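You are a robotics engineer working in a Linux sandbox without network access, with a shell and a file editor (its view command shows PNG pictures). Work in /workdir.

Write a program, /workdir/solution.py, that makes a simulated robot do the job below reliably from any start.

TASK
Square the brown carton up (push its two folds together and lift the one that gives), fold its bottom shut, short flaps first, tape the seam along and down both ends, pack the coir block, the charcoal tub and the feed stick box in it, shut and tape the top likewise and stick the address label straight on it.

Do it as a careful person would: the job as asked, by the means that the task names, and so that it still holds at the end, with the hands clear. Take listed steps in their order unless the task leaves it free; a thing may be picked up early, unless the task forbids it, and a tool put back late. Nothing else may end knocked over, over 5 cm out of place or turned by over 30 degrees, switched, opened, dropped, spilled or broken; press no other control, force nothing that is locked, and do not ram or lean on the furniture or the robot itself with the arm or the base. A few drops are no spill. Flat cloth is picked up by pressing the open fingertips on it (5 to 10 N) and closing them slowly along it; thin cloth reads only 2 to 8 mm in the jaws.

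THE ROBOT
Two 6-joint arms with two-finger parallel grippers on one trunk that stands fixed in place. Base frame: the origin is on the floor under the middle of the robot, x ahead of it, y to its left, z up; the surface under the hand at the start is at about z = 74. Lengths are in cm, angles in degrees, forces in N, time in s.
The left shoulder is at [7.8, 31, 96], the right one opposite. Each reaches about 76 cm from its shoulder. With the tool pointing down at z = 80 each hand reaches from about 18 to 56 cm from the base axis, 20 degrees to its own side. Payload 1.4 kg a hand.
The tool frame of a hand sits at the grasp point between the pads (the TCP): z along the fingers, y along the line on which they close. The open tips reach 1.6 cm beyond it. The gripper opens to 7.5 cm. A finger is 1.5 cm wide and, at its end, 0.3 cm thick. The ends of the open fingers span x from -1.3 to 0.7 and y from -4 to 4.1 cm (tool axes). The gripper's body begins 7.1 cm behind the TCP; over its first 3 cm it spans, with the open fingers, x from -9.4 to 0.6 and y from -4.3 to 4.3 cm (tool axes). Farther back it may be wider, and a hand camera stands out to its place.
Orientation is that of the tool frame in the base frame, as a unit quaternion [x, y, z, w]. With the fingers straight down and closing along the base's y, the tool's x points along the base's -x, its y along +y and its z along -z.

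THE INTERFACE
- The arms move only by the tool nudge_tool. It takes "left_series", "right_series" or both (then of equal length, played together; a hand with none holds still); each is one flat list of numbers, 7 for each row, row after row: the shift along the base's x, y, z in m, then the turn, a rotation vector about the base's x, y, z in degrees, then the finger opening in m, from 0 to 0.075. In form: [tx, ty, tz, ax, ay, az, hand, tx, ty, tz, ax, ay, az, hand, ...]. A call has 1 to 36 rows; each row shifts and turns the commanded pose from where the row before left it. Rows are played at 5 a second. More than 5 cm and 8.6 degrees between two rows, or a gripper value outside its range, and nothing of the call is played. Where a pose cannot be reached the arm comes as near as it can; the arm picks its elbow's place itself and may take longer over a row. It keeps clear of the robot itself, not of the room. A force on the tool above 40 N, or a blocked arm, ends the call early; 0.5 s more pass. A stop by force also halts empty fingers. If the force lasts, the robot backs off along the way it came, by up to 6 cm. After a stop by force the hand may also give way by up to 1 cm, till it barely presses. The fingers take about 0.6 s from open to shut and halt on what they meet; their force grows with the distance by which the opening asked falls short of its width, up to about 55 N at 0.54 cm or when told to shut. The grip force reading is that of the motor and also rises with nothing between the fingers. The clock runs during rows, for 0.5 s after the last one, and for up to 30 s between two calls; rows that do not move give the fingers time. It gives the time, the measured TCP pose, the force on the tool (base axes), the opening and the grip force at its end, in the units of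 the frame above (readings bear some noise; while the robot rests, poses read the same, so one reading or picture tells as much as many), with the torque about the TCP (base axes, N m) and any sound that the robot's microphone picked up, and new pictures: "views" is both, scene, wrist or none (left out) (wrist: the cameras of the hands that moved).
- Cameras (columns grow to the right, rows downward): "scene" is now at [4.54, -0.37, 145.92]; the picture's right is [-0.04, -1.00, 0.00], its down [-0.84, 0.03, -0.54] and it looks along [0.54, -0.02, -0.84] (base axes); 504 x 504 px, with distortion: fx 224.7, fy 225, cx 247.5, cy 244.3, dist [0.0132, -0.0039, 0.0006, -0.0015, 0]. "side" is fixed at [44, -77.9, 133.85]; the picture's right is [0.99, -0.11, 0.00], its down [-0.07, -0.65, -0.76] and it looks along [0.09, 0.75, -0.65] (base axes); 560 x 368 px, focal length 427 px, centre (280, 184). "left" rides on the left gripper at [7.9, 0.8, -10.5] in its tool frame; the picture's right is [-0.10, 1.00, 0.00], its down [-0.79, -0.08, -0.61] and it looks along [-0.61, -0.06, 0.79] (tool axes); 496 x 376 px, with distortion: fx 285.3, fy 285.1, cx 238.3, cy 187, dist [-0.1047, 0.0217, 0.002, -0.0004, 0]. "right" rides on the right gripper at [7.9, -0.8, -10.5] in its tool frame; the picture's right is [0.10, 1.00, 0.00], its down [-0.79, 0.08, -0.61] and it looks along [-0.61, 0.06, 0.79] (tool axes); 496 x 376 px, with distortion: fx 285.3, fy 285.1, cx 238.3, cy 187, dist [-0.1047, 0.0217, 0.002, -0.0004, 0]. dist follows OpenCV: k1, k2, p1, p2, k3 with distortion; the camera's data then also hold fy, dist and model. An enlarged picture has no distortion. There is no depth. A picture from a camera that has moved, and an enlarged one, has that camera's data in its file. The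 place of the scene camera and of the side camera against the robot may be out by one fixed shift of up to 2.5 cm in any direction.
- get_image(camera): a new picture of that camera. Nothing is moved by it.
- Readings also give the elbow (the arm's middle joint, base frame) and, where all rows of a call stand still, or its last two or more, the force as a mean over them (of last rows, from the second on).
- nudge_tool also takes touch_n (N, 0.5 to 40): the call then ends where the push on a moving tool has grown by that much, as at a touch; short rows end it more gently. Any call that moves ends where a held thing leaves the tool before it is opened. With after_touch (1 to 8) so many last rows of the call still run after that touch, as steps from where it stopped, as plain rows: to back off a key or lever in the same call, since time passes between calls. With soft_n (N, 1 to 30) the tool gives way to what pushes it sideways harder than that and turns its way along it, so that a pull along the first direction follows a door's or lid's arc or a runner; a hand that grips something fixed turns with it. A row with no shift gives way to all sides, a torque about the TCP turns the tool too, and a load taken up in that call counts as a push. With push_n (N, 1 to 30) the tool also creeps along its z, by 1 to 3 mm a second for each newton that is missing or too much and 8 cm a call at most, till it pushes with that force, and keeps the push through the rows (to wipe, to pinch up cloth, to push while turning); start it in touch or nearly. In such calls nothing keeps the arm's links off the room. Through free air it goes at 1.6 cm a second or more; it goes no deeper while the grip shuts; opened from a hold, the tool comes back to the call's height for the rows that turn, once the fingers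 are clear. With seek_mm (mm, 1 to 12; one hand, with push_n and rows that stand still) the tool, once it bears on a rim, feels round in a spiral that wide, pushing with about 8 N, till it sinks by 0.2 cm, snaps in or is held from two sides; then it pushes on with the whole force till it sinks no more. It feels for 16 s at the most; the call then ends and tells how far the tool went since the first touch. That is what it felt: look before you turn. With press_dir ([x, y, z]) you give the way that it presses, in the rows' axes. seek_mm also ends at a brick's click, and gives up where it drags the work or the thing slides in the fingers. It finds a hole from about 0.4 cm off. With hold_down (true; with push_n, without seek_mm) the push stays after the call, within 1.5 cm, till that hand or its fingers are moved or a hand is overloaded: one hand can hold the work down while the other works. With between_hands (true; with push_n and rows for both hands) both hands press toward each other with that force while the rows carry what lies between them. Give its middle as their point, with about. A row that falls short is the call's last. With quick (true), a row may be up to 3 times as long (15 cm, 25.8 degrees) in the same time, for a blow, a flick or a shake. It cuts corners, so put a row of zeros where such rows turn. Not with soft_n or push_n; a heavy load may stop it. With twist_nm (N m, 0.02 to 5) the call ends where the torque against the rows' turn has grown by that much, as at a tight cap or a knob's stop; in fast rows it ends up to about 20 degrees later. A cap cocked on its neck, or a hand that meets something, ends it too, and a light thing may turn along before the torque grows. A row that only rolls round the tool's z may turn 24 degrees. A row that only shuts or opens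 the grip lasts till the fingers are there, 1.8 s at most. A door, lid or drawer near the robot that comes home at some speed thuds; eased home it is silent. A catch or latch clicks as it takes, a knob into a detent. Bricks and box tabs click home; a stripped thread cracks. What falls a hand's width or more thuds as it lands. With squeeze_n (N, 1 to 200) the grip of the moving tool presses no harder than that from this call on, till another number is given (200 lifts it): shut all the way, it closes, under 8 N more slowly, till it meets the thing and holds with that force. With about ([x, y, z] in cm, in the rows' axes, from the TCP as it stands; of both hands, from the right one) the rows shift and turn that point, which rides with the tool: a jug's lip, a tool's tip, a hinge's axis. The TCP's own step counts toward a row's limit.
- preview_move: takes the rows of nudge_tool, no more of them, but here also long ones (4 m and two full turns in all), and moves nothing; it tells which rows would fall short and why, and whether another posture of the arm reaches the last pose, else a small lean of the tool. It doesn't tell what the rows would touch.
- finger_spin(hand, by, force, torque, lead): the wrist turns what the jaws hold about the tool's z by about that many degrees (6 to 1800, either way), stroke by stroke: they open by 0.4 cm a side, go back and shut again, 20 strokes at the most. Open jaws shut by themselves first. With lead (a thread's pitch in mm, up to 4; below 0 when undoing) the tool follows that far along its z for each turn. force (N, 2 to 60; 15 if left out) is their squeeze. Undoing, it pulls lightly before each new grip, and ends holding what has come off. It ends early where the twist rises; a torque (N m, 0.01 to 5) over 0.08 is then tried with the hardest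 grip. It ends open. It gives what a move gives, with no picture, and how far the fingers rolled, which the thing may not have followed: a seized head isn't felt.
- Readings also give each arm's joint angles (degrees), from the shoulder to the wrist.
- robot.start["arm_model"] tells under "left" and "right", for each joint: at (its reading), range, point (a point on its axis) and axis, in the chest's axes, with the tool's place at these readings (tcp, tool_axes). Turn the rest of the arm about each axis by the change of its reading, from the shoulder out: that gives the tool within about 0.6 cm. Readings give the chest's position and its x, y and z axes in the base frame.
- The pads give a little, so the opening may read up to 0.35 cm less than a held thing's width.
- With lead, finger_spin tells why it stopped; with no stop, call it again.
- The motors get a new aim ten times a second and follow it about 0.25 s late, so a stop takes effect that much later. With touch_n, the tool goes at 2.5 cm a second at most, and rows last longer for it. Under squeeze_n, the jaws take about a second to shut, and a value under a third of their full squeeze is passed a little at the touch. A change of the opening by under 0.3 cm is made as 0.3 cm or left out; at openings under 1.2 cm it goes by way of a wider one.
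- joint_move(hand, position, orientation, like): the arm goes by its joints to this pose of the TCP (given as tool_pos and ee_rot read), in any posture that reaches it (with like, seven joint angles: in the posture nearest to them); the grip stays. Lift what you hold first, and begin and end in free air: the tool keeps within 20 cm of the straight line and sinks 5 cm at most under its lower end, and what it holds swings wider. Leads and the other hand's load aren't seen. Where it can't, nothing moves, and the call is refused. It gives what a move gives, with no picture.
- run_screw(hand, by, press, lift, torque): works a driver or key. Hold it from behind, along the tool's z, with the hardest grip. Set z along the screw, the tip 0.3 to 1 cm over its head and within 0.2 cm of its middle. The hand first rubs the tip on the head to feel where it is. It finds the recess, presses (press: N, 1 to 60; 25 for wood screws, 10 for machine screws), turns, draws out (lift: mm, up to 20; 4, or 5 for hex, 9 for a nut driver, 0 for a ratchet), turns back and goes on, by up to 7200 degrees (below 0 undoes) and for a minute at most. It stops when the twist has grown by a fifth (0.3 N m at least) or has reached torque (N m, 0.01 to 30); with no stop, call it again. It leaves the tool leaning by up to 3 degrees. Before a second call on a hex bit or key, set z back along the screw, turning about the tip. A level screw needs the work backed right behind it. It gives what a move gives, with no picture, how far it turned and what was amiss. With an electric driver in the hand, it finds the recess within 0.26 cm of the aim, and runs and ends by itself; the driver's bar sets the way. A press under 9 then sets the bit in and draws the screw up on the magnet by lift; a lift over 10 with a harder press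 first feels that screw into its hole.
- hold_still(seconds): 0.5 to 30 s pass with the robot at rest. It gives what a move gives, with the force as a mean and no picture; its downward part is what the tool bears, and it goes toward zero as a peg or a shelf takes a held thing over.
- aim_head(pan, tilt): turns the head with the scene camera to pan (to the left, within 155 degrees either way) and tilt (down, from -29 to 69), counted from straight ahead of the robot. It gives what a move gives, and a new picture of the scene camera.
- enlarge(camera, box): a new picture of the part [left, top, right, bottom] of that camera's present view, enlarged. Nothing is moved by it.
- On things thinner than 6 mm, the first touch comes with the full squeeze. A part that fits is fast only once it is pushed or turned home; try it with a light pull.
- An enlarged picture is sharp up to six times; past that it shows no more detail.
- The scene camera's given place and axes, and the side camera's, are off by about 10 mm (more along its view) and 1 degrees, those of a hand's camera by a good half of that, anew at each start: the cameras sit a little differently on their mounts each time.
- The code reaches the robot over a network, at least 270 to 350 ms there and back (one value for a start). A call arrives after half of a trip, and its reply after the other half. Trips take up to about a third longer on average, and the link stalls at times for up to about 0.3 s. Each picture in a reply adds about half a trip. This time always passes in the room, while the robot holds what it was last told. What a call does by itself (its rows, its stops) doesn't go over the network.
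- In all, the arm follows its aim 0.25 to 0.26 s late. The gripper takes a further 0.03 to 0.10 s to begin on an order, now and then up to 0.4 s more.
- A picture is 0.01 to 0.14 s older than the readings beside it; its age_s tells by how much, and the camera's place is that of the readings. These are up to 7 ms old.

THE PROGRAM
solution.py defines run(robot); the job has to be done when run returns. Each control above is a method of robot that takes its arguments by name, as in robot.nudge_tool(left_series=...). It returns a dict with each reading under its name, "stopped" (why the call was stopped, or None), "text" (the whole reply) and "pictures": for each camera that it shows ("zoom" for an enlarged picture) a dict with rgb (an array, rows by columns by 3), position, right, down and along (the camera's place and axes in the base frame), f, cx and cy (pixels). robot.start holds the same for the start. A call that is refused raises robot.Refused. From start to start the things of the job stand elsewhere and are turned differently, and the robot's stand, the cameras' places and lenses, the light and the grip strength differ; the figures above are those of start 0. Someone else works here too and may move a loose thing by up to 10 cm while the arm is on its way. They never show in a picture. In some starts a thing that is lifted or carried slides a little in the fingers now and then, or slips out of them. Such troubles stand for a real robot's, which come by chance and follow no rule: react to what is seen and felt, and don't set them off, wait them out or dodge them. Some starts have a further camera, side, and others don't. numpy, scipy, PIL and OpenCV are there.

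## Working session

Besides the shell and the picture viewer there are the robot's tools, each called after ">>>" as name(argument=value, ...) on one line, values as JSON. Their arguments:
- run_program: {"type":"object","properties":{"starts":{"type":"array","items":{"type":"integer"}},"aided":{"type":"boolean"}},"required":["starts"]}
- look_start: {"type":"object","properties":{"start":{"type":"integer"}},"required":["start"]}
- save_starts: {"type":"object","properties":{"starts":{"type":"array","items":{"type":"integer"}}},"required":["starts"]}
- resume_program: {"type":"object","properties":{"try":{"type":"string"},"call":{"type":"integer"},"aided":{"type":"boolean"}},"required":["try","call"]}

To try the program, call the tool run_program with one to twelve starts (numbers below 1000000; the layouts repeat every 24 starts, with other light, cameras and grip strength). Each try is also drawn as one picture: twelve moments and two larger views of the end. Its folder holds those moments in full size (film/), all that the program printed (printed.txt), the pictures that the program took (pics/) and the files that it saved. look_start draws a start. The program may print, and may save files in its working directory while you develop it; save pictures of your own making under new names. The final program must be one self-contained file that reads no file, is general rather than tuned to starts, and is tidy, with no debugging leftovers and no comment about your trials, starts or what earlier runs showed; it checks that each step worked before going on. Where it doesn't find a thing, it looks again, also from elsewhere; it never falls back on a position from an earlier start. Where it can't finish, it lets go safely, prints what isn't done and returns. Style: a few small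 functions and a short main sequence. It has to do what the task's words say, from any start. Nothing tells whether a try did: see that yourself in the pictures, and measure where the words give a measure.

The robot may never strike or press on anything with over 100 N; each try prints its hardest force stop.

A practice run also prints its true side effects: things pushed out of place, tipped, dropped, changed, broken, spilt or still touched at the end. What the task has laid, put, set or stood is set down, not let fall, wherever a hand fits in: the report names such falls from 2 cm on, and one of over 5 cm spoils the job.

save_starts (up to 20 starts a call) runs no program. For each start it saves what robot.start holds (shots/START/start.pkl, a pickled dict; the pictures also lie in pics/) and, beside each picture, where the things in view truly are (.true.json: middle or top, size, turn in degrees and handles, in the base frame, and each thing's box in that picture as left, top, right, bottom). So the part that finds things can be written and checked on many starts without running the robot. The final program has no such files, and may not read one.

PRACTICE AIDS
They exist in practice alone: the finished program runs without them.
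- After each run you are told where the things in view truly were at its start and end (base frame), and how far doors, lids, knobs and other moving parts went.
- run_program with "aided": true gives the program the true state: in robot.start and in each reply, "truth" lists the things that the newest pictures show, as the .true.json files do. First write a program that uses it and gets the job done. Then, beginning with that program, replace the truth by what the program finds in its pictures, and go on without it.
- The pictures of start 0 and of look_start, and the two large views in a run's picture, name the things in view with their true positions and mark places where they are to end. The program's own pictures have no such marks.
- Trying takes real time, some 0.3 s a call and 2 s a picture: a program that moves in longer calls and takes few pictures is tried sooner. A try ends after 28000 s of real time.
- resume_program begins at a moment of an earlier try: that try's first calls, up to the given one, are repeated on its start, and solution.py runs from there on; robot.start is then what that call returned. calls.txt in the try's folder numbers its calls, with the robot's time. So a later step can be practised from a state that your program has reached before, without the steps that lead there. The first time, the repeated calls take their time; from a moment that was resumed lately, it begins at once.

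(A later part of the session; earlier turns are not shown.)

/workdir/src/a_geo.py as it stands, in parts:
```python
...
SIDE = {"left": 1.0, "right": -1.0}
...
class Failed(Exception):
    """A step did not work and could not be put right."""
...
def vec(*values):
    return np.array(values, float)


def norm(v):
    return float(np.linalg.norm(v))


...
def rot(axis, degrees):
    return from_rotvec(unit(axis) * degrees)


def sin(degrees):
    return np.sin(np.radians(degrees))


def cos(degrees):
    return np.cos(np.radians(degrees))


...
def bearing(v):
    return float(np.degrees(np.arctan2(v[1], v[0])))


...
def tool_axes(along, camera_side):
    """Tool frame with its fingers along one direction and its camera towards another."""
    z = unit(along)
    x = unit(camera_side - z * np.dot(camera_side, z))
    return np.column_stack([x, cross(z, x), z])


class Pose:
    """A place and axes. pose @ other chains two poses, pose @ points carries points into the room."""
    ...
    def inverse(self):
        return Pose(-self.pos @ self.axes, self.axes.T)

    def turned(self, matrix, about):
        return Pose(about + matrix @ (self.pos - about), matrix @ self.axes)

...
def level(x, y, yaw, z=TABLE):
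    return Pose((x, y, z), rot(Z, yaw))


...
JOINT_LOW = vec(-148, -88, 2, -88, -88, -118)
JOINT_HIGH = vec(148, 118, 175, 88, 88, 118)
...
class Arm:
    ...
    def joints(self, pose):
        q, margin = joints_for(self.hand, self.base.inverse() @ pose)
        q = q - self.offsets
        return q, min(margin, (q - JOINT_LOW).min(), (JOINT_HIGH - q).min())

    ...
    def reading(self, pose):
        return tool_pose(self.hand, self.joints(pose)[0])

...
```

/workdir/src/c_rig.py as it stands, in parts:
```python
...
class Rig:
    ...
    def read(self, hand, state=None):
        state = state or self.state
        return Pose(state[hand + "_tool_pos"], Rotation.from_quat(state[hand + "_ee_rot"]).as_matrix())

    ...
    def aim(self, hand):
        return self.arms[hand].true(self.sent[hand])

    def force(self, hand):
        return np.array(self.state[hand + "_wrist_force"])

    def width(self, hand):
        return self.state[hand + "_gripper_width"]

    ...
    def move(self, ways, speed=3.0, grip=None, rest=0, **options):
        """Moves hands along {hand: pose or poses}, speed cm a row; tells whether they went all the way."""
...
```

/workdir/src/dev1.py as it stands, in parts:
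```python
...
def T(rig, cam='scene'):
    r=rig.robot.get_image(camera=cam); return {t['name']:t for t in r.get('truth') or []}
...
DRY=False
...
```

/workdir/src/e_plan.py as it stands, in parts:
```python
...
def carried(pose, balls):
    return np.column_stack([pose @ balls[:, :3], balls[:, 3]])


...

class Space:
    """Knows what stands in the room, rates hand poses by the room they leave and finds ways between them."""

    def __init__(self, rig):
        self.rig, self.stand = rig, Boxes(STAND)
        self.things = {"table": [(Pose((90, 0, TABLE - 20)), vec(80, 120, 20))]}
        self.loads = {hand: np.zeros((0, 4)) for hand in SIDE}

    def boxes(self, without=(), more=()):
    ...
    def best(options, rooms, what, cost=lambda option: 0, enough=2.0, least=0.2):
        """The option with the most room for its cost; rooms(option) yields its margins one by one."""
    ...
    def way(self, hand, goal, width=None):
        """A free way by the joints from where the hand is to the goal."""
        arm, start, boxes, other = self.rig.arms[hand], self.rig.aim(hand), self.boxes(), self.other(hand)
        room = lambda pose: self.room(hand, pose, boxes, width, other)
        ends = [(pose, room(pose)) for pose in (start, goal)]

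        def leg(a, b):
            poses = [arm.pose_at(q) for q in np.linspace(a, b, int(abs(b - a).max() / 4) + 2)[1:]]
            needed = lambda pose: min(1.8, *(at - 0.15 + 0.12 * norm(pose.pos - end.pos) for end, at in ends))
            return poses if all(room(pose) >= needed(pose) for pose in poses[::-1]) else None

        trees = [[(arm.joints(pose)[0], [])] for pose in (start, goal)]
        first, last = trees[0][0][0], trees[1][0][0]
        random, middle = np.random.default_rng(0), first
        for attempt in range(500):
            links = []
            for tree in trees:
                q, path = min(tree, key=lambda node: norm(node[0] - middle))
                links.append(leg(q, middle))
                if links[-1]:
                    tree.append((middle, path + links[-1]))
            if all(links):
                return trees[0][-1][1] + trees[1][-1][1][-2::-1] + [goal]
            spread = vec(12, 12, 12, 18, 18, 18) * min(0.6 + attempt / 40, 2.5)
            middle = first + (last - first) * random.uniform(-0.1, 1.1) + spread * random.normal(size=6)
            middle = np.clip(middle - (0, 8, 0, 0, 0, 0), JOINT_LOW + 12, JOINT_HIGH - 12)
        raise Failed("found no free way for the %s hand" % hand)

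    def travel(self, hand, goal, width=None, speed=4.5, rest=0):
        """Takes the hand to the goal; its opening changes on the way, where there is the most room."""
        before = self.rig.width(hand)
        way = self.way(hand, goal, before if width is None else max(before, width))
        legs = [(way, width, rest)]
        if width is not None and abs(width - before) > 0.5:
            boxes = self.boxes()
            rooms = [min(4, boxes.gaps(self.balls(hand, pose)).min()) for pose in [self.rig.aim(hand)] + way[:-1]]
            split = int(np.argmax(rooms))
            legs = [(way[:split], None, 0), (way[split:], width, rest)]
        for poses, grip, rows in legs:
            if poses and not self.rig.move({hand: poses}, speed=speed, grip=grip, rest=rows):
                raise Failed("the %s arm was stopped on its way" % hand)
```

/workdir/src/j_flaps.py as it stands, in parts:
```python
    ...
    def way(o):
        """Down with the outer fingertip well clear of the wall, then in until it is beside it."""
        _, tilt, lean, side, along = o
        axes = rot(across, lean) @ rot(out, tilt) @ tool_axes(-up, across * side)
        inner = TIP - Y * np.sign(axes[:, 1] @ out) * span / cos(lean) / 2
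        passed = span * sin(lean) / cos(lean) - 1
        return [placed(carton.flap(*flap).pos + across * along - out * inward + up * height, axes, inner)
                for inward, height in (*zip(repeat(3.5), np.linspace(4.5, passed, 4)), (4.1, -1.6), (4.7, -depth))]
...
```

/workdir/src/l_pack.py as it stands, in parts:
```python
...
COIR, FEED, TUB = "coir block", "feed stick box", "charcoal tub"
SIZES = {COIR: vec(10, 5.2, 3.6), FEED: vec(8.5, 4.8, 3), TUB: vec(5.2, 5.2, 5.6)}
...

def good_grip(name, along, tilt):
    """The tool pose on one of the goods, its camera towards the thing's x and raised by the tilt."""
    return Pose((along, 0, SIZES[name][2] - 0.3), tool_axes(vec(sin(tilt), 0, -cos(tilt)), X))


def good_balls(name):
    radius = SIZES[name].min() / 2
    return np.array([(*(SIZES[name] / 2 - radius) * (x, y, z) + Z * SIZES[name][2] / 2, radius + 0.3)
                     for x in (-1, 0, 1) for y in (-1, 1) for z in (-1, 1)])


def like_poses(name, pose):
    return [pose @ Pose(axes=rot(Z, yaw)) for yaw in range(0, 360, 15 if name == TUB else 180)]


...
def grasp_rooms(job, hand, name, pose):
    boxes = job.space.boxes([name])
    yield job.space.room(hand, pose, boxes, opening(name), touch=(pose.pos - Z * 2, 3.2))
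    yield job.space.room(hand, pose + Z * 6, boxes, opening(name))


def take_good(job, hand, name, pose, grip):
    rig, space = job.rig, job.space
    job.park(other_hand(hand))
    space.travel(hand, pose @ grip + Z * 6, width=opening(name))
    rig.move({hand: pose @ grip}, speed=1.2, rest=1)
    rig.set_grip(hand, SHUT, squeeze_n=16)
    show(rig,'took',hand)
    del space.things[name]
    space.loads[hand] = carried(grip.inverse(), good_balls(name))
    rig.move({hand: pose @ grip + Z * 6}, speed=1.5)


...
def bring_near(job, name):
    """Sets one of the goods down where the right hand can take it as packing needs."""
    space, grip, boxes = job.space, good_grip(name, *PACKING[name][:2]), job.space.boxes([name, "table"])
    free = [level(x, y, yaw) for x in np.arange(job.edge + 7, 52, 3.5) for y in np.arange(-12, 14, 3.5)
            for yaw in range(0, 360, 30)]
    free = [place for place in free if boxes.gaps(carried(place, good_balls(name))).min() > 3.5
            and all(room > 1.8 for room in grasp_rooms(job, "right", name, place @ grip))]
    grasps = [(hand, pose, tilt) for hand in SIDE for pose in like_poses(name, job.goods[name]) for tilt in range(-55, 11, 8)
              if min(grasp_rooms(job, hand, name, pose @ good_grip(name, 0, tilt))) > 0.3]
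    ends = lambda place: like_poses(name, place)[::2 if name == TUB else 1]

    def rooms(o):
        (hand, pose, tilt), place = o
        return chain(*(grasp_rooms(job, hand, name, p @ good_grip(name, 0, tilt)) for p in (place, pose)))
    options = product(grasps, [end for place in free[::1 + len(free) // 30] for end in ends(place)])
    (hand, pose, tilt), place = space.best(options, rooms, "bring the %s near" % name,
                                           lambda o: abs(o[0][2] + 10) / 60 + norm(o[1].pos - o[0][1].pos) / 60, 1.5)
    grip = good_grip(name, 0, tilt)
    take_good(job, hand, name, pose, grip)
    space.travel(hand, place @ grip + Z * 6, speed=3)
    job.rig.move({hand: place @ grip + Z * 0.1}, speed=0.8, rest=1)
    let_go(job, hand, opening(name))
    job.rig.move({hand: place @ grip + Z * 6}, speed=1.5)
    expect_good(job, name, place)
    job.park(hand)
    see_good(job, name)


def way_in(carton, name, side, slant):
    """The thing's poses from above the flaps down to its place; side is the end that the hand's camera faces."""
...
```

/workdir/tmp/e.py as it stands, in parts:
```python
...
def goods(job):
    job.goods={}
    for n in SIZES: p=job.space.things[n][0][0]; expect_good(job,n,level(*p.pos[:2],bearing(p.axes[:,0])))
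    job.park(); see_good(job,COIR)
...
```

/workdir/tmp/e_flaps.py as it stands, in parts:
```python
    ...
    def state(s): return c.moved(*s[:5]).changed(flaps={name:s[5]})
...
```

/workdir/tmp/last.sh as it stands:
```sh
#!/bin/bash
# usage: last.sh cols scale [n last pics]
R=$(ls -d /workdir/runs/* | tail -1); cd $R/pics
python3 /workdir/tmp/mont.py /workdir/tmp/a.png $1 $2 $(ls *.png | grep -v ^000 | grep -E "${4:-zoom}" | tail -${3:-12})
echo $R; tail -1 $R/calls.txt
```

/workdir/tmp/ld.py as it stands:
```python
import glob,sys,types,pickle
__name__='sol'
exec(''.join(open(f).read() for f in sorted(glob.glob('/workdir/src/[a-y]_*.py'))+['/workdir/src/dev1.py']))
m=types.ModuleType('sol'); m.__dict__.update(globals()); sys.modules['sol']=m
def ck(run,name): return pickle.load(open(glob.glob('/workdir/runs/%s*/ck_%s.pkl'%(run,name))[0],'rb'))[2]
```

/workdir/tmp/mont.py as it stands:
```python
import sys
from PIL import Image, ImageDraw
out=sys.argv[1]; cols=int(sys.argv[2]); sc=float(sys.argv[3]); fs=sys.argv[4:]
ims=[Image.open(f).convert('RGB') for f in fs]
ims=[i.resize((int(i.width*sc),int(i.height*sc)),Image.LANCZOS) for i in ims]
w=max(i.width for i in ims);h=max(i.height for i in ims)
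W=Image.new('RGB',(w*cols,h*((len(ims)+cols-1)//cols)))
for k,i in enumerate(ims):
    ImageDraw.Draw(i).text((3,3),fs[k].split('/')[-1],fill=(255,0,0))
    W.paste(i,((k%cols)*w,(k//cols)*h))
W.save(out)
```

```bash
cd /workdir; python3 - <<'E'
s=open('src/l_pack.py').read()
s=s.replace('''def good_grip(name, along, tilt):
    """The tool pose on one of the goods, its camera towards the thing's x and raised by the tilt."""
    return Pose((along, 0, SIZES[name][2] - 0.3), tool_axes(vec(sin(tilt), 0, -cos(tilt)), X))''','''def good_grip(name, along, tilt, lean=0):
    """The tool pose on one of the goods, its camera towards the thing's x and raised by the tilt."""
    return Pose((along, 0, SIZES[name][2] - 0.3), rot(X, lean) @ tool_axes(vec(sin(tilt), 0, -cos(tilt)), X))''')
i=s.index('    grasps = [(hand'); j=s.index('    take_good(job, hand, name, pose, grip)')
s=s[:i]+'''    grasps = [(hand, pose, good_grip(name, 0, tilt, lean), abs(tilt + 10) / 60 + abs(lean) / 25)
              for hand, pose, tilt, lean in product(SIDE, like_poses(name, job.goods[name]), range(-55, 11, 8), (-14, 0, 14))]
    grasps = [(*o[:3], o[3] - min(1.5, *grasp_rooms(job, o[0], name, o[1] @ o[2]))) for o in grasps
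              if all(room > 0.3 for room in grasp_rooms(job, o[0], name, o[1] @ o[2]))]
    places = [end for place in free[::1 + len(free) // 30] for end in like_poses(name, place)[::2 if name == TUB else 1]]
    (hand, pose, grip, _), place = space.best(
        product(sorted(grasps, key=lambda o: o[3])[:40], places), lambda o: grasp_rooms(job, o[0][0], name, o[1] @ o[0][2]),
        "bring the %s near" % name, lambda o: o[0][3] + norm(o[1].pos - o[0][1].pos) / 60, 1.5)
'''+s[j:]
s=s.replace("job.rig.move({hand: place @ grip + Z * 0.1}, speed=0.8, rest=1)","job.rig.move({hand: place @ grip + Z * (0.1 + 2 * abs(grip.axes[2, 1]))}, speed=0.8, rest=1)")
open('src/l_pack.py','w').write(s)
E
time ./m goods,pcoir,pfeed,ptub 061 up2 +v | grep -v "no take"
```

```text
-- goods done, call 251, t 618
   > bring the coir block near [('left', P(48.6,3.6,74.0;-173), P(0.0,0.0,3.3;0), -1.4166666666666667), P(46.5,2.0,74.0;150)] room 2.5 0s
took l t623 pos [48.6  3.6 77.3] lag [-0. -0.  0.] [-0.  0. -0.] F [ 1.4 -1.6 -2.5] w 0.0 
   > take the coir block [P(46.5,2.0,74.0;-30)] room 2.3 0s
took r t643 pos [48.67  0.75 77.3 ] lag [ 0. -0. -0.] [-0. -0.  0.] F [ 2.1 -1.4 -1. ] w 0.0 
   > pack the coir block [8] room 2.4 0s
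rooms [ 2.69  2.44  1.84  0.58  0.6   0.49 -0.11]
in r t660 pos [ 43.34 -17.09  78.05] lag [-0.  0. -0.] [0. 0. 0.] F [ 2.1 -1.4 -1. ] w 0.0 
-- pcoir done, call 275, t 673
   > bring the feed stick box near [('left', P(50.8,15.9,74.0;83), P(0.0,0.0,2.7;-2), -0.8899999999999999), P(39.5,12.5,74.0;120)] room 1.9 0s
took l t680 pos [50.8 15.9 76.7] lag [0. 0. 0.] [ 0. -0. -0.] F [ 1.4 -1.6 -2.5] w 0.0 
   > take the feed stick box [P(39.5,12.5,74.0;120)] room 1.9 0s
took r t698 pos [40.9  10.08 76.7 ] lag [ 0.  0. -0.] [ 0.  0. -0.] F [ 2.1 -1.4 -1. ] w 0.0 
   > pack the feed stick box [8] room 0.9 0s
rooms [ 3.23  0.94  0.94  0.45 -0.33 -0.14 -0.14]
in r t716 pos [ 43.63 -24.19  77.45] lag [0. 0. 0.] [-0. -0.  0.] F [ 2.1 -1.4 -1. ] w 0.0 
-- pfeed done, call 295, t 725
   > bring the charcoal tub near [('right', P(68.4,-2.0,74.0;-156), P(0.0,0.0,5.3;0), -0.75), P(46.5,2.0,74.0;150)] room 3.1 0s
took r t733 pos [68.4 -2.  79.3] lag [0. 0. 0.] [-0. -0.  0.] F [ 2.1 -1.4 -1. ] w 0.0 
   > take the charcoal tub [P(46.5,2.0,74.0;-30)] room 2.3 0s
took r t756 pos [46.5  2.  79.3] lag [-0.  0.  0.] [-0. -0.  0.] F [ 2.1 -1.4 -1. ] w 0.0 
   > pack the charcoal tub [8] room 2.1 0s
rooms [2.1  2.82 1.94 0.28 0.36 0.37 0.24]
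in r t774 pos [ 41.36 -20.07  80.05] lag [0. 0. 0.] [ 0.  0. -0.] F [ 2.1 -1.4 -1. ] w 0.0 
-- ptub done, call 316, t 783

resume 061_start0 call 249
real	0m1.938s
user	0m2.080s
sys	0m0.052s
```

>>> resume_program(try="061_start0", call=249, aided=true)

```text
start 0: the program ran to its end; ended at 672 s after 21 calls; force stops 0; side effects: swap coir on the floor; picture: runs/062_start0/film.png
truly, at the start (base frame, cm): coir block middle [48.6, 3.6, 75.8], turned 7.0 degrees; brown carton inside top [40.8, -13.5, 81.8], turned -93.0 degrees; charcoal tub middle [68.4, -2.0, 76.8], turned -6.0 degrees; feed stick box middle [50.8, 15.9, 75.5], turned -97.0 degrees; address label middle [62.9, 12.0, 81.5], turned -83.0 degrees; brown carton back bottom flap middle [35.5, -28.2, 75.1], turned to 0.0 degrees (shut 90.0, open 0.0); brown carton front bottom flap middle [36.3, -13.2, 74.2], turned to 0.0 degrees (shut 90.0, open 0.0); brown carton right bottom flap middle [35.7, -31.7, 74.4], turned to -0.0 degrees (shut 90.0, open 0.0); brown carton left bottom flap middle [36.9, -9.7, 74.8], turned to 0.0 degrees (shut 90.0, open 0.0); brown carton back wall middle [44.4, -28.7, 75.1], turned to 178.0 degrees (shut 90.0, open 0.0); brown carton right wall middle [44.1, -32.2, 74.4], turned to 2.0 degrees (shut 90.0, open 0.0); brown carton left wall middle [45.4, -10.2, 74.8], turned to 2.0 degrees (shut 90.0, open 0.0); brown carton back top flap middle [53.2, -29.2, 75.1], turned to 0.0 degrees (shut 90.0, open 0.0); brown carton front top flap middle [54.1, -14.2, 74.2], turned to 0.0 degrees (shut 90.0, open 0.0); brown carton left top flap middle [53.9, -10.7, 74.8], turned to 0.0 degrees (shut 90.0, open 0.0); green tape gun middle [46.9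, -49.0, 76.9], turned 5.0 degrees
truly, at the end (base frame, cm): brown carton middle [49.9, -16.1, 79.2], turned -60.0 degrees; coir block middle [19.4, 85.4, 2.6], turned -105.0 degrees; brown carton inside top [43.2, -19.9, 74.8], turned -60.0 degrees; charcoal tub middle [68.4, -2.0, 76.8], turned -6.0 degrees; feed stick box middle [50.8, 15.9, 75.5], turned -97.0 degrees; address label middle [62.9, 12.0, 81.5], turned -83.0 degrees; brown carton left top flap middle [37.7, -10.3, 87.7], turned to 0.0 degrees (shut 90.0, open 0.0); brown carton front top flap middle [49.9, -16.1, 88.1], turned to 0.4 degrees (shut 90.0, open 0.0); brown carton back top flap middle [36.7, -23.9, 88.1], turned to 1.3 degrees (shut 90.0, open 0.0); brown carton left wall middle [37.7, -10.3, 79.2], turned to 89.3 degrees (shut 90.0, open 0.0); brown carton right top flap middle [48.9, -29.7, 87.7], turned to -0.0 degrees (shut 90.0, open 0.0); brown carton back wall middle [36.7, -23.9, 79.2], turned to 90.7 degrees (shut 90.0, open 0.0); brown carton left bottom flap middle [39.6, -13.6, 74.6], turned to 89.9 degrees (shut 90.0, open 0.0); brown carton front bottom flap middle [46.6, -18.0, 74.2], turned to 90.2 degrees (shut 90.0, open 0.0); brown carton back bottom flap middle [40.0, -22.0, 74.2], turned to 90.2 degrees (shut 90.0, open 0.0); brown carton right wall middle [48.9, -29.7, 79.2], turned to 89.3 degrees (shut 90.0, open 0.0)
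truly, parts that move: brown carton back bottom flap turns from 90 (shut) to 0 (open) degrees: 0 at the start, 0 to 90.3 on the way, 90.2 at the end; brown carton front bottom flap turns from 90 (shut) to 0 (open) degrees: 0 at the start, 0 to 90.3 on the way, 90.2 at the end; brown carton right bottom flap turns from 90 (shut) to 0 (open) degrees: -0 at the start, -0 to 90 on the way, 89.9 at the end; brown carton left bottom flap turns from 90 (shut) to 0 (open) degrees: 0 at the start, 0 to 90 on the way, 89.9 at the end; brown carton back wall turns from 90 (shut) to 0 (open) degrees: 178 at the start, 90.7 to 178 on the way, 90.7 at the end; brown carton right wall turns from 90 (shut) to 0 (open) degrees: 2 at the start, 2 to 89.3 on the way, 89.3 at the end; brown carton left wall turns from 90 (shut) to 0 (open) degrees: 2 at the start, 2 to 89.3 on the way, 89.3 at the end; brown carton back top flap turns from 90 (shut) to 0 (open) degrees: 0 at the start, 0 to 1.3 on the way, 1.3 at the end
   coir block [48.8, 4.1, 75.8] 3.0 0 in carton [16.81 18.13  1.8 ]
-- goods done, call 252, t 621
  no take the coir block P(48.8,4.1,74.0;3) [-4.78 -4.79]
  no take the coir block P(48.8,4.1,74.0;-177) [-6.38 -6.9 ]
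   > bring the coir block near [('left', P(48.8,4.1,74.0;-177), P(0.0,0.0,3.3;0), -1.4166666666666667), P(46.5,2.0,74.0;150)] room 2.5 0s
took l t631 pos [48.66  3.95 77.55] lag [-0.14 -0.15  0.25] [-0.3 -0.7 -0.1] F [ 1.6 -0.4  0. ] w 5.19 
   coir block [46.4, 1.9, 75.8] -30.0 0 in carton [13.64 17.42  1.8 ]
   > take the coir block [P(46.4,1.9,74.0;-30)] room 2.3 0s
took r t662 pos [48.44  0.45 77.26] lag [-0.12 -0.2  -0.04] [ 0.3 -0.1 -0.1] F [4.3 2.7 0.7] w 5.19 
    carton [ 43.3 -20.   29.9 270. ] roll -0 z -0.1 ang 89.3 bb=90 fb=90 lb=90 rb=90
   > pack the coir block [8] room 2.4 0s
rooms [ 2.69  2.44  1.83  0.58  0.6   0.48 -0.12]
  !! call 270 ['stopped in row 29 (right hand): the held thing left the tool; the commanded pose is now the measured one'] [[28.1, 20.0, 0.0, 66.6, 63.1, 81.4, 4.4]]
Traceback (most recent call last):
  File "solution.py", line 1483, in run
    step(job); job.rig.robot=None
    ~~~~^^^^^
  File "solution.py", line 1453, in pcoir
    def pcoir(job): pack(job,COIR,1)
                    ~~~~^^^^^^^^^^^^
  File "solution.py", line 1275, in pack
    space.travel("right", way[0], speed=3, rest=1)
    ~~~~~~~~~~~~^^^^^^^^^^^^^^^^^^^^^^^^^^^^^^^^^^
  File "solution.py", line 697, in travel
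    raise Failed("the %s arm was stopped on its way" % hand)
sol.Failed: the right arm was stopped on its way
```

```bash
cd /workdir; tail -8 runs/062_start0/calls.txt; ls runs/062_start0/pics | tail; cat > tmp/x.py <<'E'
exec(open('/workdir/tmp/ld.py').read())
job=ck('062','goods'); S=job.space; rig=job.rig; g=good_grip(COIR,2.5,15)
p=level(46.4,1.9,-30)@g+Z*6; rig.sent['right']=rig.arms['right'].reading(p); del S.things[COIR]; S.loads['right']=carried(g.inverse(),good_balls(COIR))
w=S.way('right',way_in(job.carton,COIR,1,8)[0]@g,5.2)
for k,p in enumerate(w[::3]): print(k*3,p.pos,rig.arms['right'].joints(p)[0].round(0))
E
python3 tmp/x.py
```

```text
263 654.4 s nudge_tool
264 656.8 s nudge_tool
265 658.9 s nudge_tool
266 661.5 s nudge_tool
267 663.2 s nudge_tool
268 663.5 s enlarge
269 664.0 s enlarge
270 671.5 s nudge_tool
300_zoom.json
300_zoom.png
303_zoom.json
303_zoom.png
314_zoom.json
314_zoom.png
320_zoom.json
320_zoom.png
321_zoom.json
321_zoom.png
0 [48.57  0.48 84.21] [  45.   55.   58.   61.   14. -102.]
3 [48.41  0.02 86.91] [ 44.  51.  58.  60.  11. -90.]
6 [47.99 -0.36 89.56] [ 43.  47.  59.  60.   7. -78.]
9 [47.35 -0.62 92.2 ] [ 41.  43.  59.  60.   3. -66.]
12 [46.52 -0.76 94.87] [ 40.  39.  59.  60.  -0. -54.]
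15 [45.53 -0.77 97.63] [ 39.  35.  60.  60.  -4. -42.]
18 [ 44.41  -0.69 100.5 ] [ 38.  31.  60.  60.  -8. -30.]
21 [ 43.16  -0.55 103.51] [ 36.  27.  61.  60. -11. -18.]
24 [ 41.79  -0.42 106.68] [ 35.  23.  61.  60. -15.  -6.]
27 [ 43.02  -7.06 105.34] [28. 20. 66. 64. -9.  4.]
30 [ 43.19 -13.56 104.2 ] [21. 18. 70. 67. -2. 15.]
33 [ 42.67 -20.75 102.31] [12. 19. 72. 73.  2. 22.]
36 [ 42.18 -20.91 102.81] [ 9. 18. 72. 75. -4. 24.]
39 [ 41.89 -17.64 105.09] [  9.  17.  71.  74. -16.  23.]
42 [ 41.24 -14.69 107.95] [ 10.  15.  70.  72. -27.  23.]
45 [ 40.85 -13.32 109.01] [  9.  15.  71.  72. -33.  27.]
48 [ 41.52 -14.46 105.61] [  8.  18.  73.  72. -28.  38.]
51 [ 41.95 -15.77 102.18] [  7.  21.  76.  73. -23.  49.]
54 [ 42.1  -17.27  98.74] [  6.  24.  79.  74. -17.  60.]
```

View /workdir/runs/062_start0/film.png

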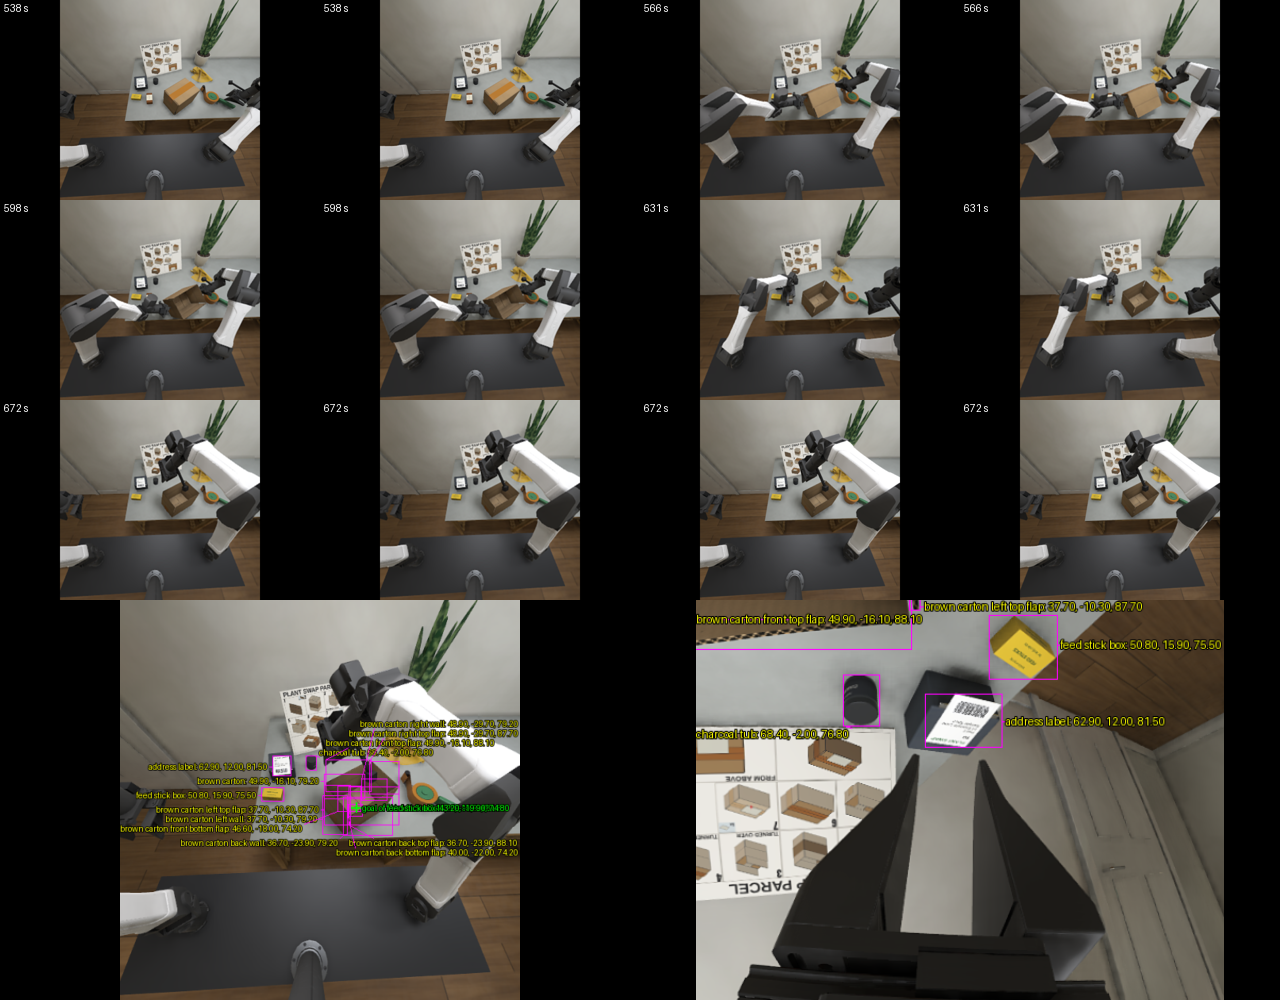

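```bash
cd /workdir; ./tmp/last.sh 2 1.2 2 zoom; python3 - <<'E'
import json,glob
for f in sorted(glob.glob('/workdir/runs/062_start0/pics/32*.json')): print(f,open(f).read()[:200])
E
```

```text
/workdir/runs/062_start0
270 671.5 s nudge_tool
/workdir/runs/062_start0/pics/320_zoom.json {"position": [4.55, -0.37, 145.92], "right": [-0.0399, -0.9992, 0.0], "down": [-0.84, 0.0336, -0.5416], "along": [0.5411, -0.0216, -0.8407], "f": 737.1, "cx": 60.1, "cy": 192.2, "age_s": 0.016}
/workdir/runs/062_start0/pics/321_zoom.json {"position": [44.0, -77.9, 133.85], "right": [0.9937, -0.1121, 0.0], "down": [-0.0729, -0.6465, -0.7594], "along": [0.0851, 0.7546, -0.6506], "f": 835.4, "cx": 349.3, "cy": 145.2, "age_s": 0.038}
```

View /workdir/tmp/a.png

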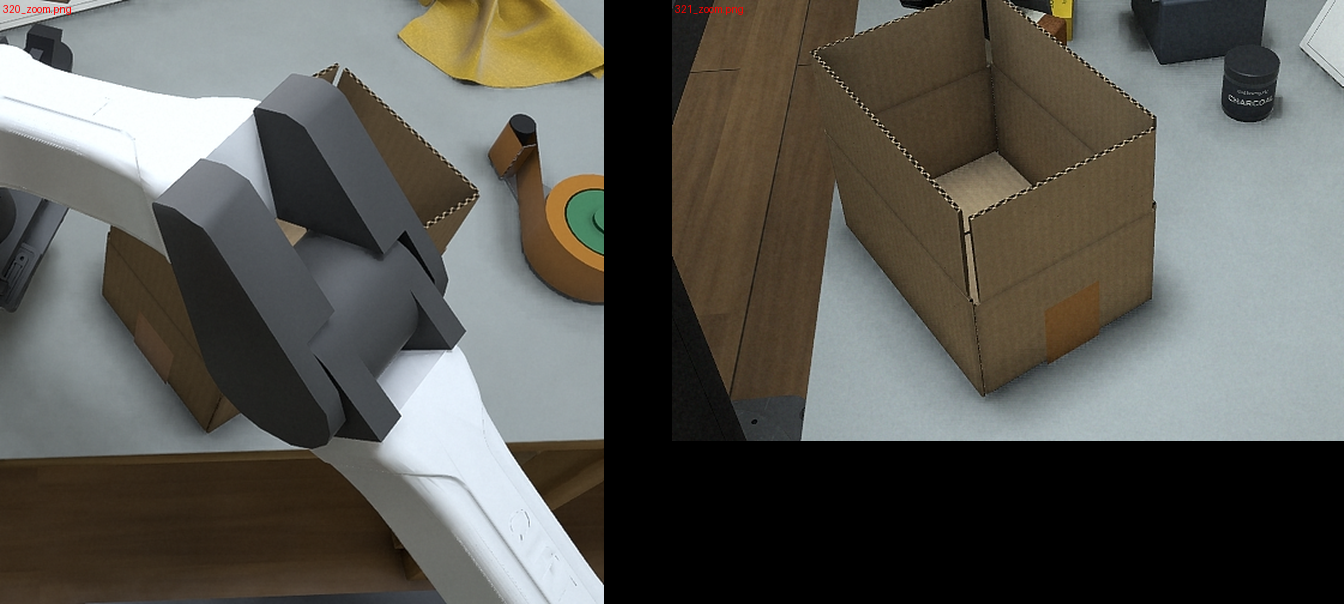

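```bash
cd /workdir; cat >> tmp/e.py <<'E'
def inhand(job,h,name,tag=''):
    if DRY: return
    rig=job.rig; t=T(rig,h); p=rig.pose(h)
    print(tag,'w',rig.width(h),'gf',rig.state[h+'_gripper_force'],'F',rig.force(h),*([p.inverse()@t[name]['centre'],'yaw',t[name]['yaw'],round(bearing(p.axes[:,0])),'tilt',t[name].get('tilt')] if name in t else ['unseen']))
def near(job): bring_near(job,COIR)
def slip(job):
    rig=job.rig; g=good_grip(COIR,2.5,15); pose=like_poses(COIR,job.goods[COIR])[0]
    pose=job.space.best(like_poses(COIR,job.goods[COIR]), lambda pose: grasp_rooms(job,"right",COIR,pose@g),'')
    take_good(job,'right',COIR,pose,g); inhand(job,'right',COIR,'lift')
    p=rig.aim('right')
    for k in range(4):
        rig.move({'right':[p+Z*4,p-Z*3,p]},speed=2); inhand(job,'right',COIR,'bob')
    for k in range(3):
        rig.move({'right':[p.turned(rot(Z,40),p.pos),p]},speed=3); inhand(job,'right',COIR,'turn')
E
./m near,slip 062 goods
```

```text
-- near done, call 261, t 635
   DRY: limit right [  45.   51.   69.   52.   14. -121.] -3
   DRY: limit right [  45.   51.   69.   52.   14. -121.] -3
   DRY: limit right [  45.   51.   69.   52.   14. -121.] -3
-- slip done, call 273, t 660
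resume 062_start0 call 252
```

```bash
cd /workdir; sed -i 's/rot(Z,40),p.pos),p\],speed=3/rot(Z,-40),p.pos),p]},speed=3/; s/p.turned(rot(Z,40),p.pos)/p.turned(rot(Z,-40),p.pos)/' tmp/e.py; ./m near,slip 062 goods
```

```text
-- near done, call 261, t 635
   DRY: limit right [ 45.  79.  15.  91.  15. -66.] -3
   DRY: limit right [ 45.  79.  15.  91.  15. -66.] -3
   DRY: limit right [ 45.  79.  15.  91.  15. -66.] -3
-- slip done, call 273, t 660
resume 062_start0 call 252
```

```bash
cd /workdir; sed -i 's/p.turned(rot(Z,-40),p.pos)/p.turned(rot(Z,-40),p@-WRIST_TO_TCP)/' tmp/e.py; ./m near,slip 062 goods
```

```text
-- near done, call 261, t 635
-- slip done, call 273, t 660
resume 062_start0 call 252
```

>>> resume_program(try="062_start0", call=252, aided=true)

```text
start 0: the program ran to its end; ended at 687 s after 30 calls; force stops 0; side effects: swap coir is still touched; picture: runs/063_start0/film.png
truly, at the start (base frame, cm): coir block middle [48.6, 3.6, 75.8], turned 7.0 degrees; brown carton inside top [40.8, -13.5, 81.8], turned -93.0 degrees; charcoal tub middle [68.4, -2.0, 76.8], turned -6.0 degrees; feed stick box middle [50.8, 15.9, 75.5], turned -97.0 degrees; address label middle [62.9, 12.0, 81.5], turned -83.0 degrees; brown carton back bottom flap middle [35.5, -28.2, 75.1], turned to 0.0 degrees (shut 90.0, open 0.0); brown carton front bottom flap middle [36.3, -13.2, 74.2], turned to 0.0 degrees (shut 90.0, open 0.0); brown carton right bottom flap middle [35.7, -31.7, 74.4], turned to -0.0 degrees (shut 90.0, open 0.0); brown carton left bottom flap middle [36.9, -9.7, 74.8], turned to 0.0 degrees (shut 90.0, open 0.0); brown carton back wall middle [44.4, -28.7, 75.1], turned to 178.0 degrees (shut 90.0, open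 0.0); brown carton right wall middle [44.1, -32.2, 74.4], turned to 2.0 degrees (shut 90.0, open 0.0); brown carton left wall middle [45.4, -10.2, 74.8], turned to 2.0 degrees (shut 90.0, open 0.0); brown carton back top flap middle [53.2, -29.2, 75.1], turned to 0.0 degrees (shut 90.0, open 0.0); brown carton front top flap middle [54.1, -14.2, 74.2], turned to 0.0 degrees (shut 90.0, open 0.0); brown carton left top flap middle [53.9, -10.7, 74.8], turned to 0.0 degrees (shut 90.0, open 0.0); green tape gun middle [46.9, -49.0, 76.9], turned 5.0 degrees
truly, at the end (base frame, cm): brown carton middle [49.9, -16.1, 79.2], turned -60.0 degrees; coir block middle [45.7, 1.8, 81.7], turned -31.0 degrees; brown carton inside top [43.2, -19.9, 74.8], turned -60.0 degrees; charcoal tub middle [68.4, -2.0, 76.8], turned -6.0 degrees; feed stick box middle [50.8, 15.9, 75.5], turned -97.0 degrees; address label middle [62.9, 12.0, 81.5], turned -83.0 degrees; brown carton left wall middle [37.7, -10.3, 79.2], turned to 89.3 degrees (shut 90.0, open 0.0); brown carton left top flap middle [37.7, -10.3, 87.7], turned to 0.0 degrees (shut 90.0, open 0.0); brown carton front top flap middle [49.9, -16.1, 88.1], turned to 0.4 degrees (shut 90.0, open 0.0); brown carton left bottom flap middle [39.6, -13.6, 74.6], turned to 89.9 degrees (shut 90.0, open 0.0); brown carton front bottom flap middle [46.6, -18.0, 74.2], turned to 90.2 degrees (shut 90.0, open 0.0); label feeder middle [65.5, 12.3, 77.7], turned -83.0 degrees; brown carton back bottom flap middle [40.0, -22.0, 74.2], turned to 90.2 degrees (shut 90.0, open 0.0); brown carton back wall middle [36.7, -23.9, 79.2], turned to 90.7 degrees (shut 90.0, open 0.0); brown carton back top flap middle [36.7, -23.9, 88.1],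 turned to 1.3 degrees (shut 90.0, open 0.0); brown carton right bottom flap middle [46.9, -26.4, 74.6], turned to 89.9 degrees (shut 90.0, open 0.0)
truly, parts that move: brown carton back bottom flap turns from 90 (shut) to 0 (open) degrees: 0 at the start, 0 to 90.2 on the way, 90.2 at the end; brown carton front bottom flap turns from 90 (shut) to 0 (open) degrees: 0 at the start, 0 to 90.2 on the way, 90.2 at the end; brown carton right bottom flap turns from 90 (shut) to 0 (open) degrees: -0 at the start, -0 to 89.9 on the way, 89.9 at the end; brown carton left bottom flap turns from 90 (shut) to 0 (open) degrees: 0 at the start, 0 to 89.9 on the way, 89.9 at the end; brown carton back wall turns from 90 (shut) to 0 (open) degrees: 178 at the start, 90.7 to 178 on the way, 90.7 at the end; brown carton right wall turns from 90 (shut) to 0 (open) degrees: 2 at the start, 2 to 89.3 on the way, 89.3 at the end; brown carton left wall turns from 90 (shut) to 0 (open) degrees: 2 at the start, 2 to 89.3 on the way, 89.3 at the end; brown carton back top flap turns from 90 (shut) to 0 (open) degrees: 0 at the start, 0 to 1.3 on the way, 1.3 at the end
   > bring the coir block near [('left', P(48.8,4.1,74.0;-177), P(0.0,0.0,3.3;0), -1.4166666666666667), P(46.5,2.0,74.0;150)] room 2.5 0s
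took l t631 pos [48.72  3.96 77.59] lag [-0.08 -0.14  0.29] [-0.1 -0.6 -0.2] F [-3.6  1.7  1. ] w 5.19 
   coir block [46.4, 1.9, 75.8] -30.0 0 in carton [13.64 17.42  1.8 ]
-- near done, call 262, t 646
   >  [P(46.4,1.9,74.0;-30)] room 2.3 0s
took r t662 pos [48.37  0.45 77.19] lag [-0.19 -0.2  -0.11] [ 0.3 -0.  -0.1] F [2.4 2.  0.1] w 5.19 
lift w 5.19 gf 14.8 F [ 0.2  0.  -2.1] [-2.71  0.27  0.72] yaw -31.0 -30 tilt 0
bob w 5.19 gf 14.7 F [-0.9  0.2 -1.3] [-2.82  0.27  0.75] yaw -31.0 -30 tilt 0
bob w 5.19 gf 15.4 F [-0.8 -0.6 -2.2] [-2.89  0.18  0.64] yaw -31.0 -30 tilt 0
bob w 5.19 gf 14.8 F [ 0.9  0.  -3.3] [-2.7   0.28  0.72] yaw -31.0 -30 tilt 0
bob w 5.19 gf 14.5 F [-5.  -4.6 -0.4] [-2.79  0.17  0.59] yaw -31.0 -30 tilt 0
turn w 5.19 gf 14.7 F [ 3.3  4.7 -2. ] [-2.92  0.16  0.67] yaw -31.0 -30 tilt 0
turn w 5.19 gf 14.5 F [ 5.1  7.1 -1.7] [-2.98  0.17  0.69] yaw -31.0 -30 tilt 1
turn w 5.19 gf 14.6 F [ 4.4  4.4 -0.5] [-2.98  0.19  0.62] yaw -31.0 -30 tilt 0
-- slip done, call 282, t 686
```

```bash
cd /workdir; cat >> tmp/e.py <<'E'
def slip(job):
    rig=job.rig; g=good_grip(COIR,2.5,15); S=job.space
    pose=job.space.best(like_poses(COIR,job.goods[COIR]), lambda pose: grasp_rooms(job,"right",COIR,pose@g),'')
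    take_good(job,'right',COIR,pose,g); inhand(job,'right',COIR,'lift')
    w=S.way('right',way_in(job.carton,COIR,1,8)[0]@g,5.2); print(len(w))
    for k in range(0,len(w),6):
        ok=rig.move({'right':w[k:k+6]},speed=3); inhand(job,'right',COIR,'%d %s'%(k,rig.pose('right').pos))
        if not ok: break
E
./m slip 063 near
```

```text
-- slip done, call 277, t 668
resume 063_start0 call 262
```

>>> resume_program(try="063_start0", call=262, aided=true)

```text
start 0: the program ran to its end; ended at 689 s after 26 calls; force stops 0; side effects: swap coir is still touched; picture: runs/064_start0/film.png
truly, at the start (base frame, cm): coir block middle [48.6, 3.6, 75.8], turned 7.0 degrees; brown carton inside top [40.8, -13.5, 81.8], turned -93.0 degrees; charcoal tub middle [68.4, -2.0, 76.8], turned -6.0 degrees; feed stick box middle [50.8, 15.9, 75.5], turned -97.0 degrees; address label middle [62.9, 12.0, 81.5], turned -83.0 degrees; brown carton back bottom flap middle [35.5, -28.2, 75.1], turned to 0.0 degrees (shut 90.0, open 0.0); brown carton front bottom flap middle [36.3, -13.2, 74.2], turned to 0.0 degrees (shut 90.0, open 0.0); brown carton right bottom flap middle [35.7, -31.7, 74.4], turned to -0.0 degrees (shut 90.0, open 0.0); brown carton left bottom flap middle [36.9, -9.7, 74.8], turned to 0.0 degrees (shut 90.0, open 0.0); brown carton back wall middle [44.4, -28.7, 75.1], turned to 178.0 degrees (shut 90.0, open 0.0); brown carton right wall middle [44.1, -32.2, 74.4], turned to 2.0 degrees (shut 90.0, open 0.0); brown carton left wall middle [45.4, -10.2, 74.8], turned to 2.0 degrees (shut 90.0, open 0.0); brown carton back top flap middle [53.2, -29.2, 75.1], turned to 0.0 degrees (shut 90.0, open 0.0); brown carton front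 top flap middle [54.1, -14.2, 74.2], turned to 0.0 degrees (shut 90.0, open 0.0); brown carton left top flap middle [53.9, -10.7, 74.8], turned to 0.0 degrees (shut 90.0, open 0.0); green tape gun middle [46.9, -49.0, 76.9], turned 5.0 degrees
truly, at the end (base frame, cm): brown carton middle [49.9, -16.1, 79.2], turned -60.0 degrees; coir block middle [43.0, -20.1, 96.2], turned 119.0 degrees; brown carton inside top [43.2, -19.9, 74.8], turned -60.0 degrees; charcoal tub middle [68.4, -2.0, 76.8], turned -6.0 degrees; feed stick box middle [50.8, 15.9, 75.5], turned -97.0 degrees; address label middle [62.9, 12.0, 81.5], turned -83.0 degrees; brown carton back top flap middle [36.7, -23.9, 88.1], turned to 1.3 degrees (shut 90.0, open 0.0); brown carton front top flap middle [49.9, -16.1, 88.1], turned to 0.4 degrees (shut 90.0, open 0.0); brown carton left top flap middle [37.7, -10.3, 87.7], turned to 0.0 degrees (shut 90.0, open 0.0); brown carton right top flap middle [48.9, -29.7, 87.7], turned to -0.0 degrees (shut 90.0, open 0.0); brown carton back wall middle [36.7, -23.9, 79.2], turned to 90.7 degrees (shut 90.0, open 0.0); brown carton left wall middle [37.7, -10.3, 79.2], turned to 89.3 degrees (shut 90.0, open 0.0); brown carton right wall middle [48.9, -29.7, 79.2], turned to 89.3 degrees (shut 90.0, open 0.0); brown carton left bottom flap middle [39.6, -13.6, 74.6], turned to 89.9 degrees (shut 90.0, open 0.0); brown carton back bottom flap middle [40.0, -22.0, 74.2], turned to 90.2 degrees (shut 90.0, open 0.0); brown carton front bottom flap middle [46.6, -18.0, 74.2], turned to 90.2 degrees (shut 90.0, open 0.0)
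truly, parts that move: brown carton back bottom flap turns from 90 (shut) to 0 (open) degrees: 0 at the start, 0 to 90.2 on the way, 90.2 at the end; brown carton front bottom flap turns from 90 (shut) to 0 (open) degrees: 0 at the start, 0 to 90.2 on the way, 90.2 at the end; brown carton right bottom flap turns from 90 (shut) to 0 (open) degrees: -0 at the start, -0 to 89.9 on the way, 89.9 at the end; brown carton left bottom flap turns from 90 (shut) to 0 (open) degrees: 0 at the start, 0 to 89.9 on the way, 89.9 at the end; brown carton back wall turns from 90 (shut) to 0 (open) degrees: 178 at the start, 90.7 to 178 on the way, 90.7 at the end; brown carton right wall turns from 90 (shut) to 0 (open) degrees: 2 at the start, 2 to 89.3 on the way, 89.3 at the end; brown carton left wall turns from 90 (shut) to 0 (open) degrees: 2 at the start, 2 to 89.3 on the way, 89.3 at the end; brown carton back top flap turns from 90 (shut) to 0 (open) degrees: 0 at the start, 0 to 1.3 on the way, 1.3 at the end
   >  [P(46.4,1.9,74.0;-30)] room 2.3 0s
took r t662 pos [48.42  0.48 77.28] lag [-0.14 -0.17 -0.02] [ 0.4 -0.3 -0.2] F [3.2 2.5 0.2] w 5.19 
lift w 5.19 gf 15.2 F [ 2.7  3.7 -1.9] [-2.64  0.28  0.94] yaw -31.0 -30 tilt 0
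56
0 [47.86 -0.29 88.41] w 5.19 gf 15.8 F [6.5 6.  0.2] [-2.64  0.27  0.84] yaw -55.0 -57 tilt 15
6 [46.66 -0.87 93.75] w 5.19 gf 15.5 F [6.3 4.6 2.1] [-2.53  0.36  0.72] yaw -78.0 -81 tilt 29
12 [44.44 -0.95 99.06] w 5.19 gf 15.7 F [5.4 3.  2.2] [-2.33  0.19  0.68] yaw -104.0 -105 tilt 40
18 [ 42.03  -0.63 105.15] w 5.19 gf 15.7 F [ 1.1  0.7 -0.7] [-2.29  0.04  0.68] yaw -139.0 -134 tilt 50
24 [ 42.96 -11.28 104.3 ] w 5.19 gf 16.0 F [-4.2 -2.7 -4.8] [-2.41 -0.23  0.56] yaw -176.0 -171 tilt 40
30 [ 42.09 -22.29 102.04] w 5.19 gf 14.9 F [ 1.5  0.3 -0.7] [-2.6  -0.34  0.7 ] yaw 160.0 164 tilt 26
36 [ 41.29 -15.97 106.88] w 5.19 gf 15.4 F [ 1.8  0.6 -0.3] [-2.43 -0.35  0.52] yaw 158.0 167 tilt 37
42 [ 41.03 -14.22 106.7 ] w 5.19 gf 15.2 F [1.2 0.4 0.8] [-2.51 -0.22  0.57] yaw 149.0 159 tilt 36
48 [ 41.82 -16.82  99.62] w 5.19 gf 15.4 F [-4.9  0.1 -2.3] [-2.61 -0.16  0.58] yaw 127.0 132 tilt 15
54 [ 41.71 -17.96  97.5 ] w 5.19 gf 15.0 F [-0.5 -0.5  0.8] [-2.75 -0.14  0.61] yaw 119.0 122 tilt 8
-- slip done, call 288, t 688
```

```bash
cd /workdir; python3 - <<'E'
s=open('src/e_plan.py').read()
i=s.index('        trees = [[(arm.joints'); j=s.index('    def travel(')
s=s[:i]+'''        first, last = arm.joints(start)[0], arm.joints(goal)[0]
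        trees = [[(first, [])], [(last, [])]]
        for middle in stopovers(first, last):
            links = []
            for tree in trees:
                q, path = min(tree, key=lambda node: norm(node[0] - middle))
                links.append(leg(q, middle))
                if links[-1]:
                    tree.append((middle, path + links[-1]))
            if all(links):
                return trees[0][-1][1] + trees[1][-1][1][-2::-1] + [goal]
        raise Failed("found no free way for the %s hand" % hand)

'''+s[j:]
s=s.replace('''class Space:''','''def stopovers(first, last):
    """Joint angles to try on the way from one posture to another: none, then the arm raised, then any nearby."""
    inside = lambda q: np.clip(q, JOINT_LOW + 10, JOINT_HIGH - 10)
    yield first
    for lift in (10, 20, 30, 42):
        for q in (first, last):
            yield inside(q + vec(0, -1, 0, 1, 0, 0) * min(lift, q[1] + 15))
    random = np.random.default_rng(0)
    for attempt in range(500):
        spread = vec(12, 12, 12, 18, 18, 18) * min(0.4 + attempt / 50, 2.5)
        yield inside(first + (last - first) * random.uniform(-0.1, 1.1) + spread * random.normal(size=6) - (0, 12, 0, -8, 0, 0))


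class Space:''')
open('src/e_plan.py','w').write(s)
E
python3 tmp/x.py; ./m pcoir,pfeed,ptub 063 near
```

```text
0 [48.1   0.22 86.  ] [  46.   53.   58.   64.   16. -106.]
3 [46.28 -1.5  93.86] [  46.   43.   58.   73.   16. -106.]
6 [44.9 -3.7 98.7] [  45.   36.   58.   78.   15. -102.]
9 [44.83 -6.08 98.26] [ 42.  35.  60.  78.  13. -91.]
12 [44.49 -8.24 97.8 ] [ 39.  34.  61.  77.  11. -79.]
15 [ 43.95 -10.14  97.37] [ 36.  34.  63.  77.   8. -67.]
18 [ 43.27 -11.74  96.97] [ 34.  33.  64.  77.   6. -55.]
21 [ 42.53 -13.05  96.64] [ 31.  32.  66.  77.   4. -43.]
24 [ 41.79 -14.07  96.4 ] [ 28.  31.  67.  76.   2. -31.]
27 [ 41.14 -14.83  96.25] [ 25.  30.  69.  76.  -0. -19.]
30 [ 40.63 -15.37  96.2 ] [23. 30. 70. 76. -3. -8.]
33 [ 40.32 -15.75  96.26] [20. 29. 72. 75. -5.  4.]
36 [ 40.23 -16.05  96.4 ] [17. 28. 73. 75. -7. 16.]
39 [ 40.37 -16.34  96.63] [14. 27. 75. 75. -9. 28.]
42 [ 40.75 -16.69  96.93] [ 12.  26.  76.  75. -11.  40.]
45 [ 41.33 -17.16  97.26] [  9.  25.  78.  74. -13.  52.]
48 [ 42.07 -17.82  97.6 ] [  6.  25.  79.  74. -16.  63.]
-- pcoir done, call 277, t 686
-- pfeed done, call 298, t 740
-- ptub done, call 319, t 797
resume 063_start0 call 262
```

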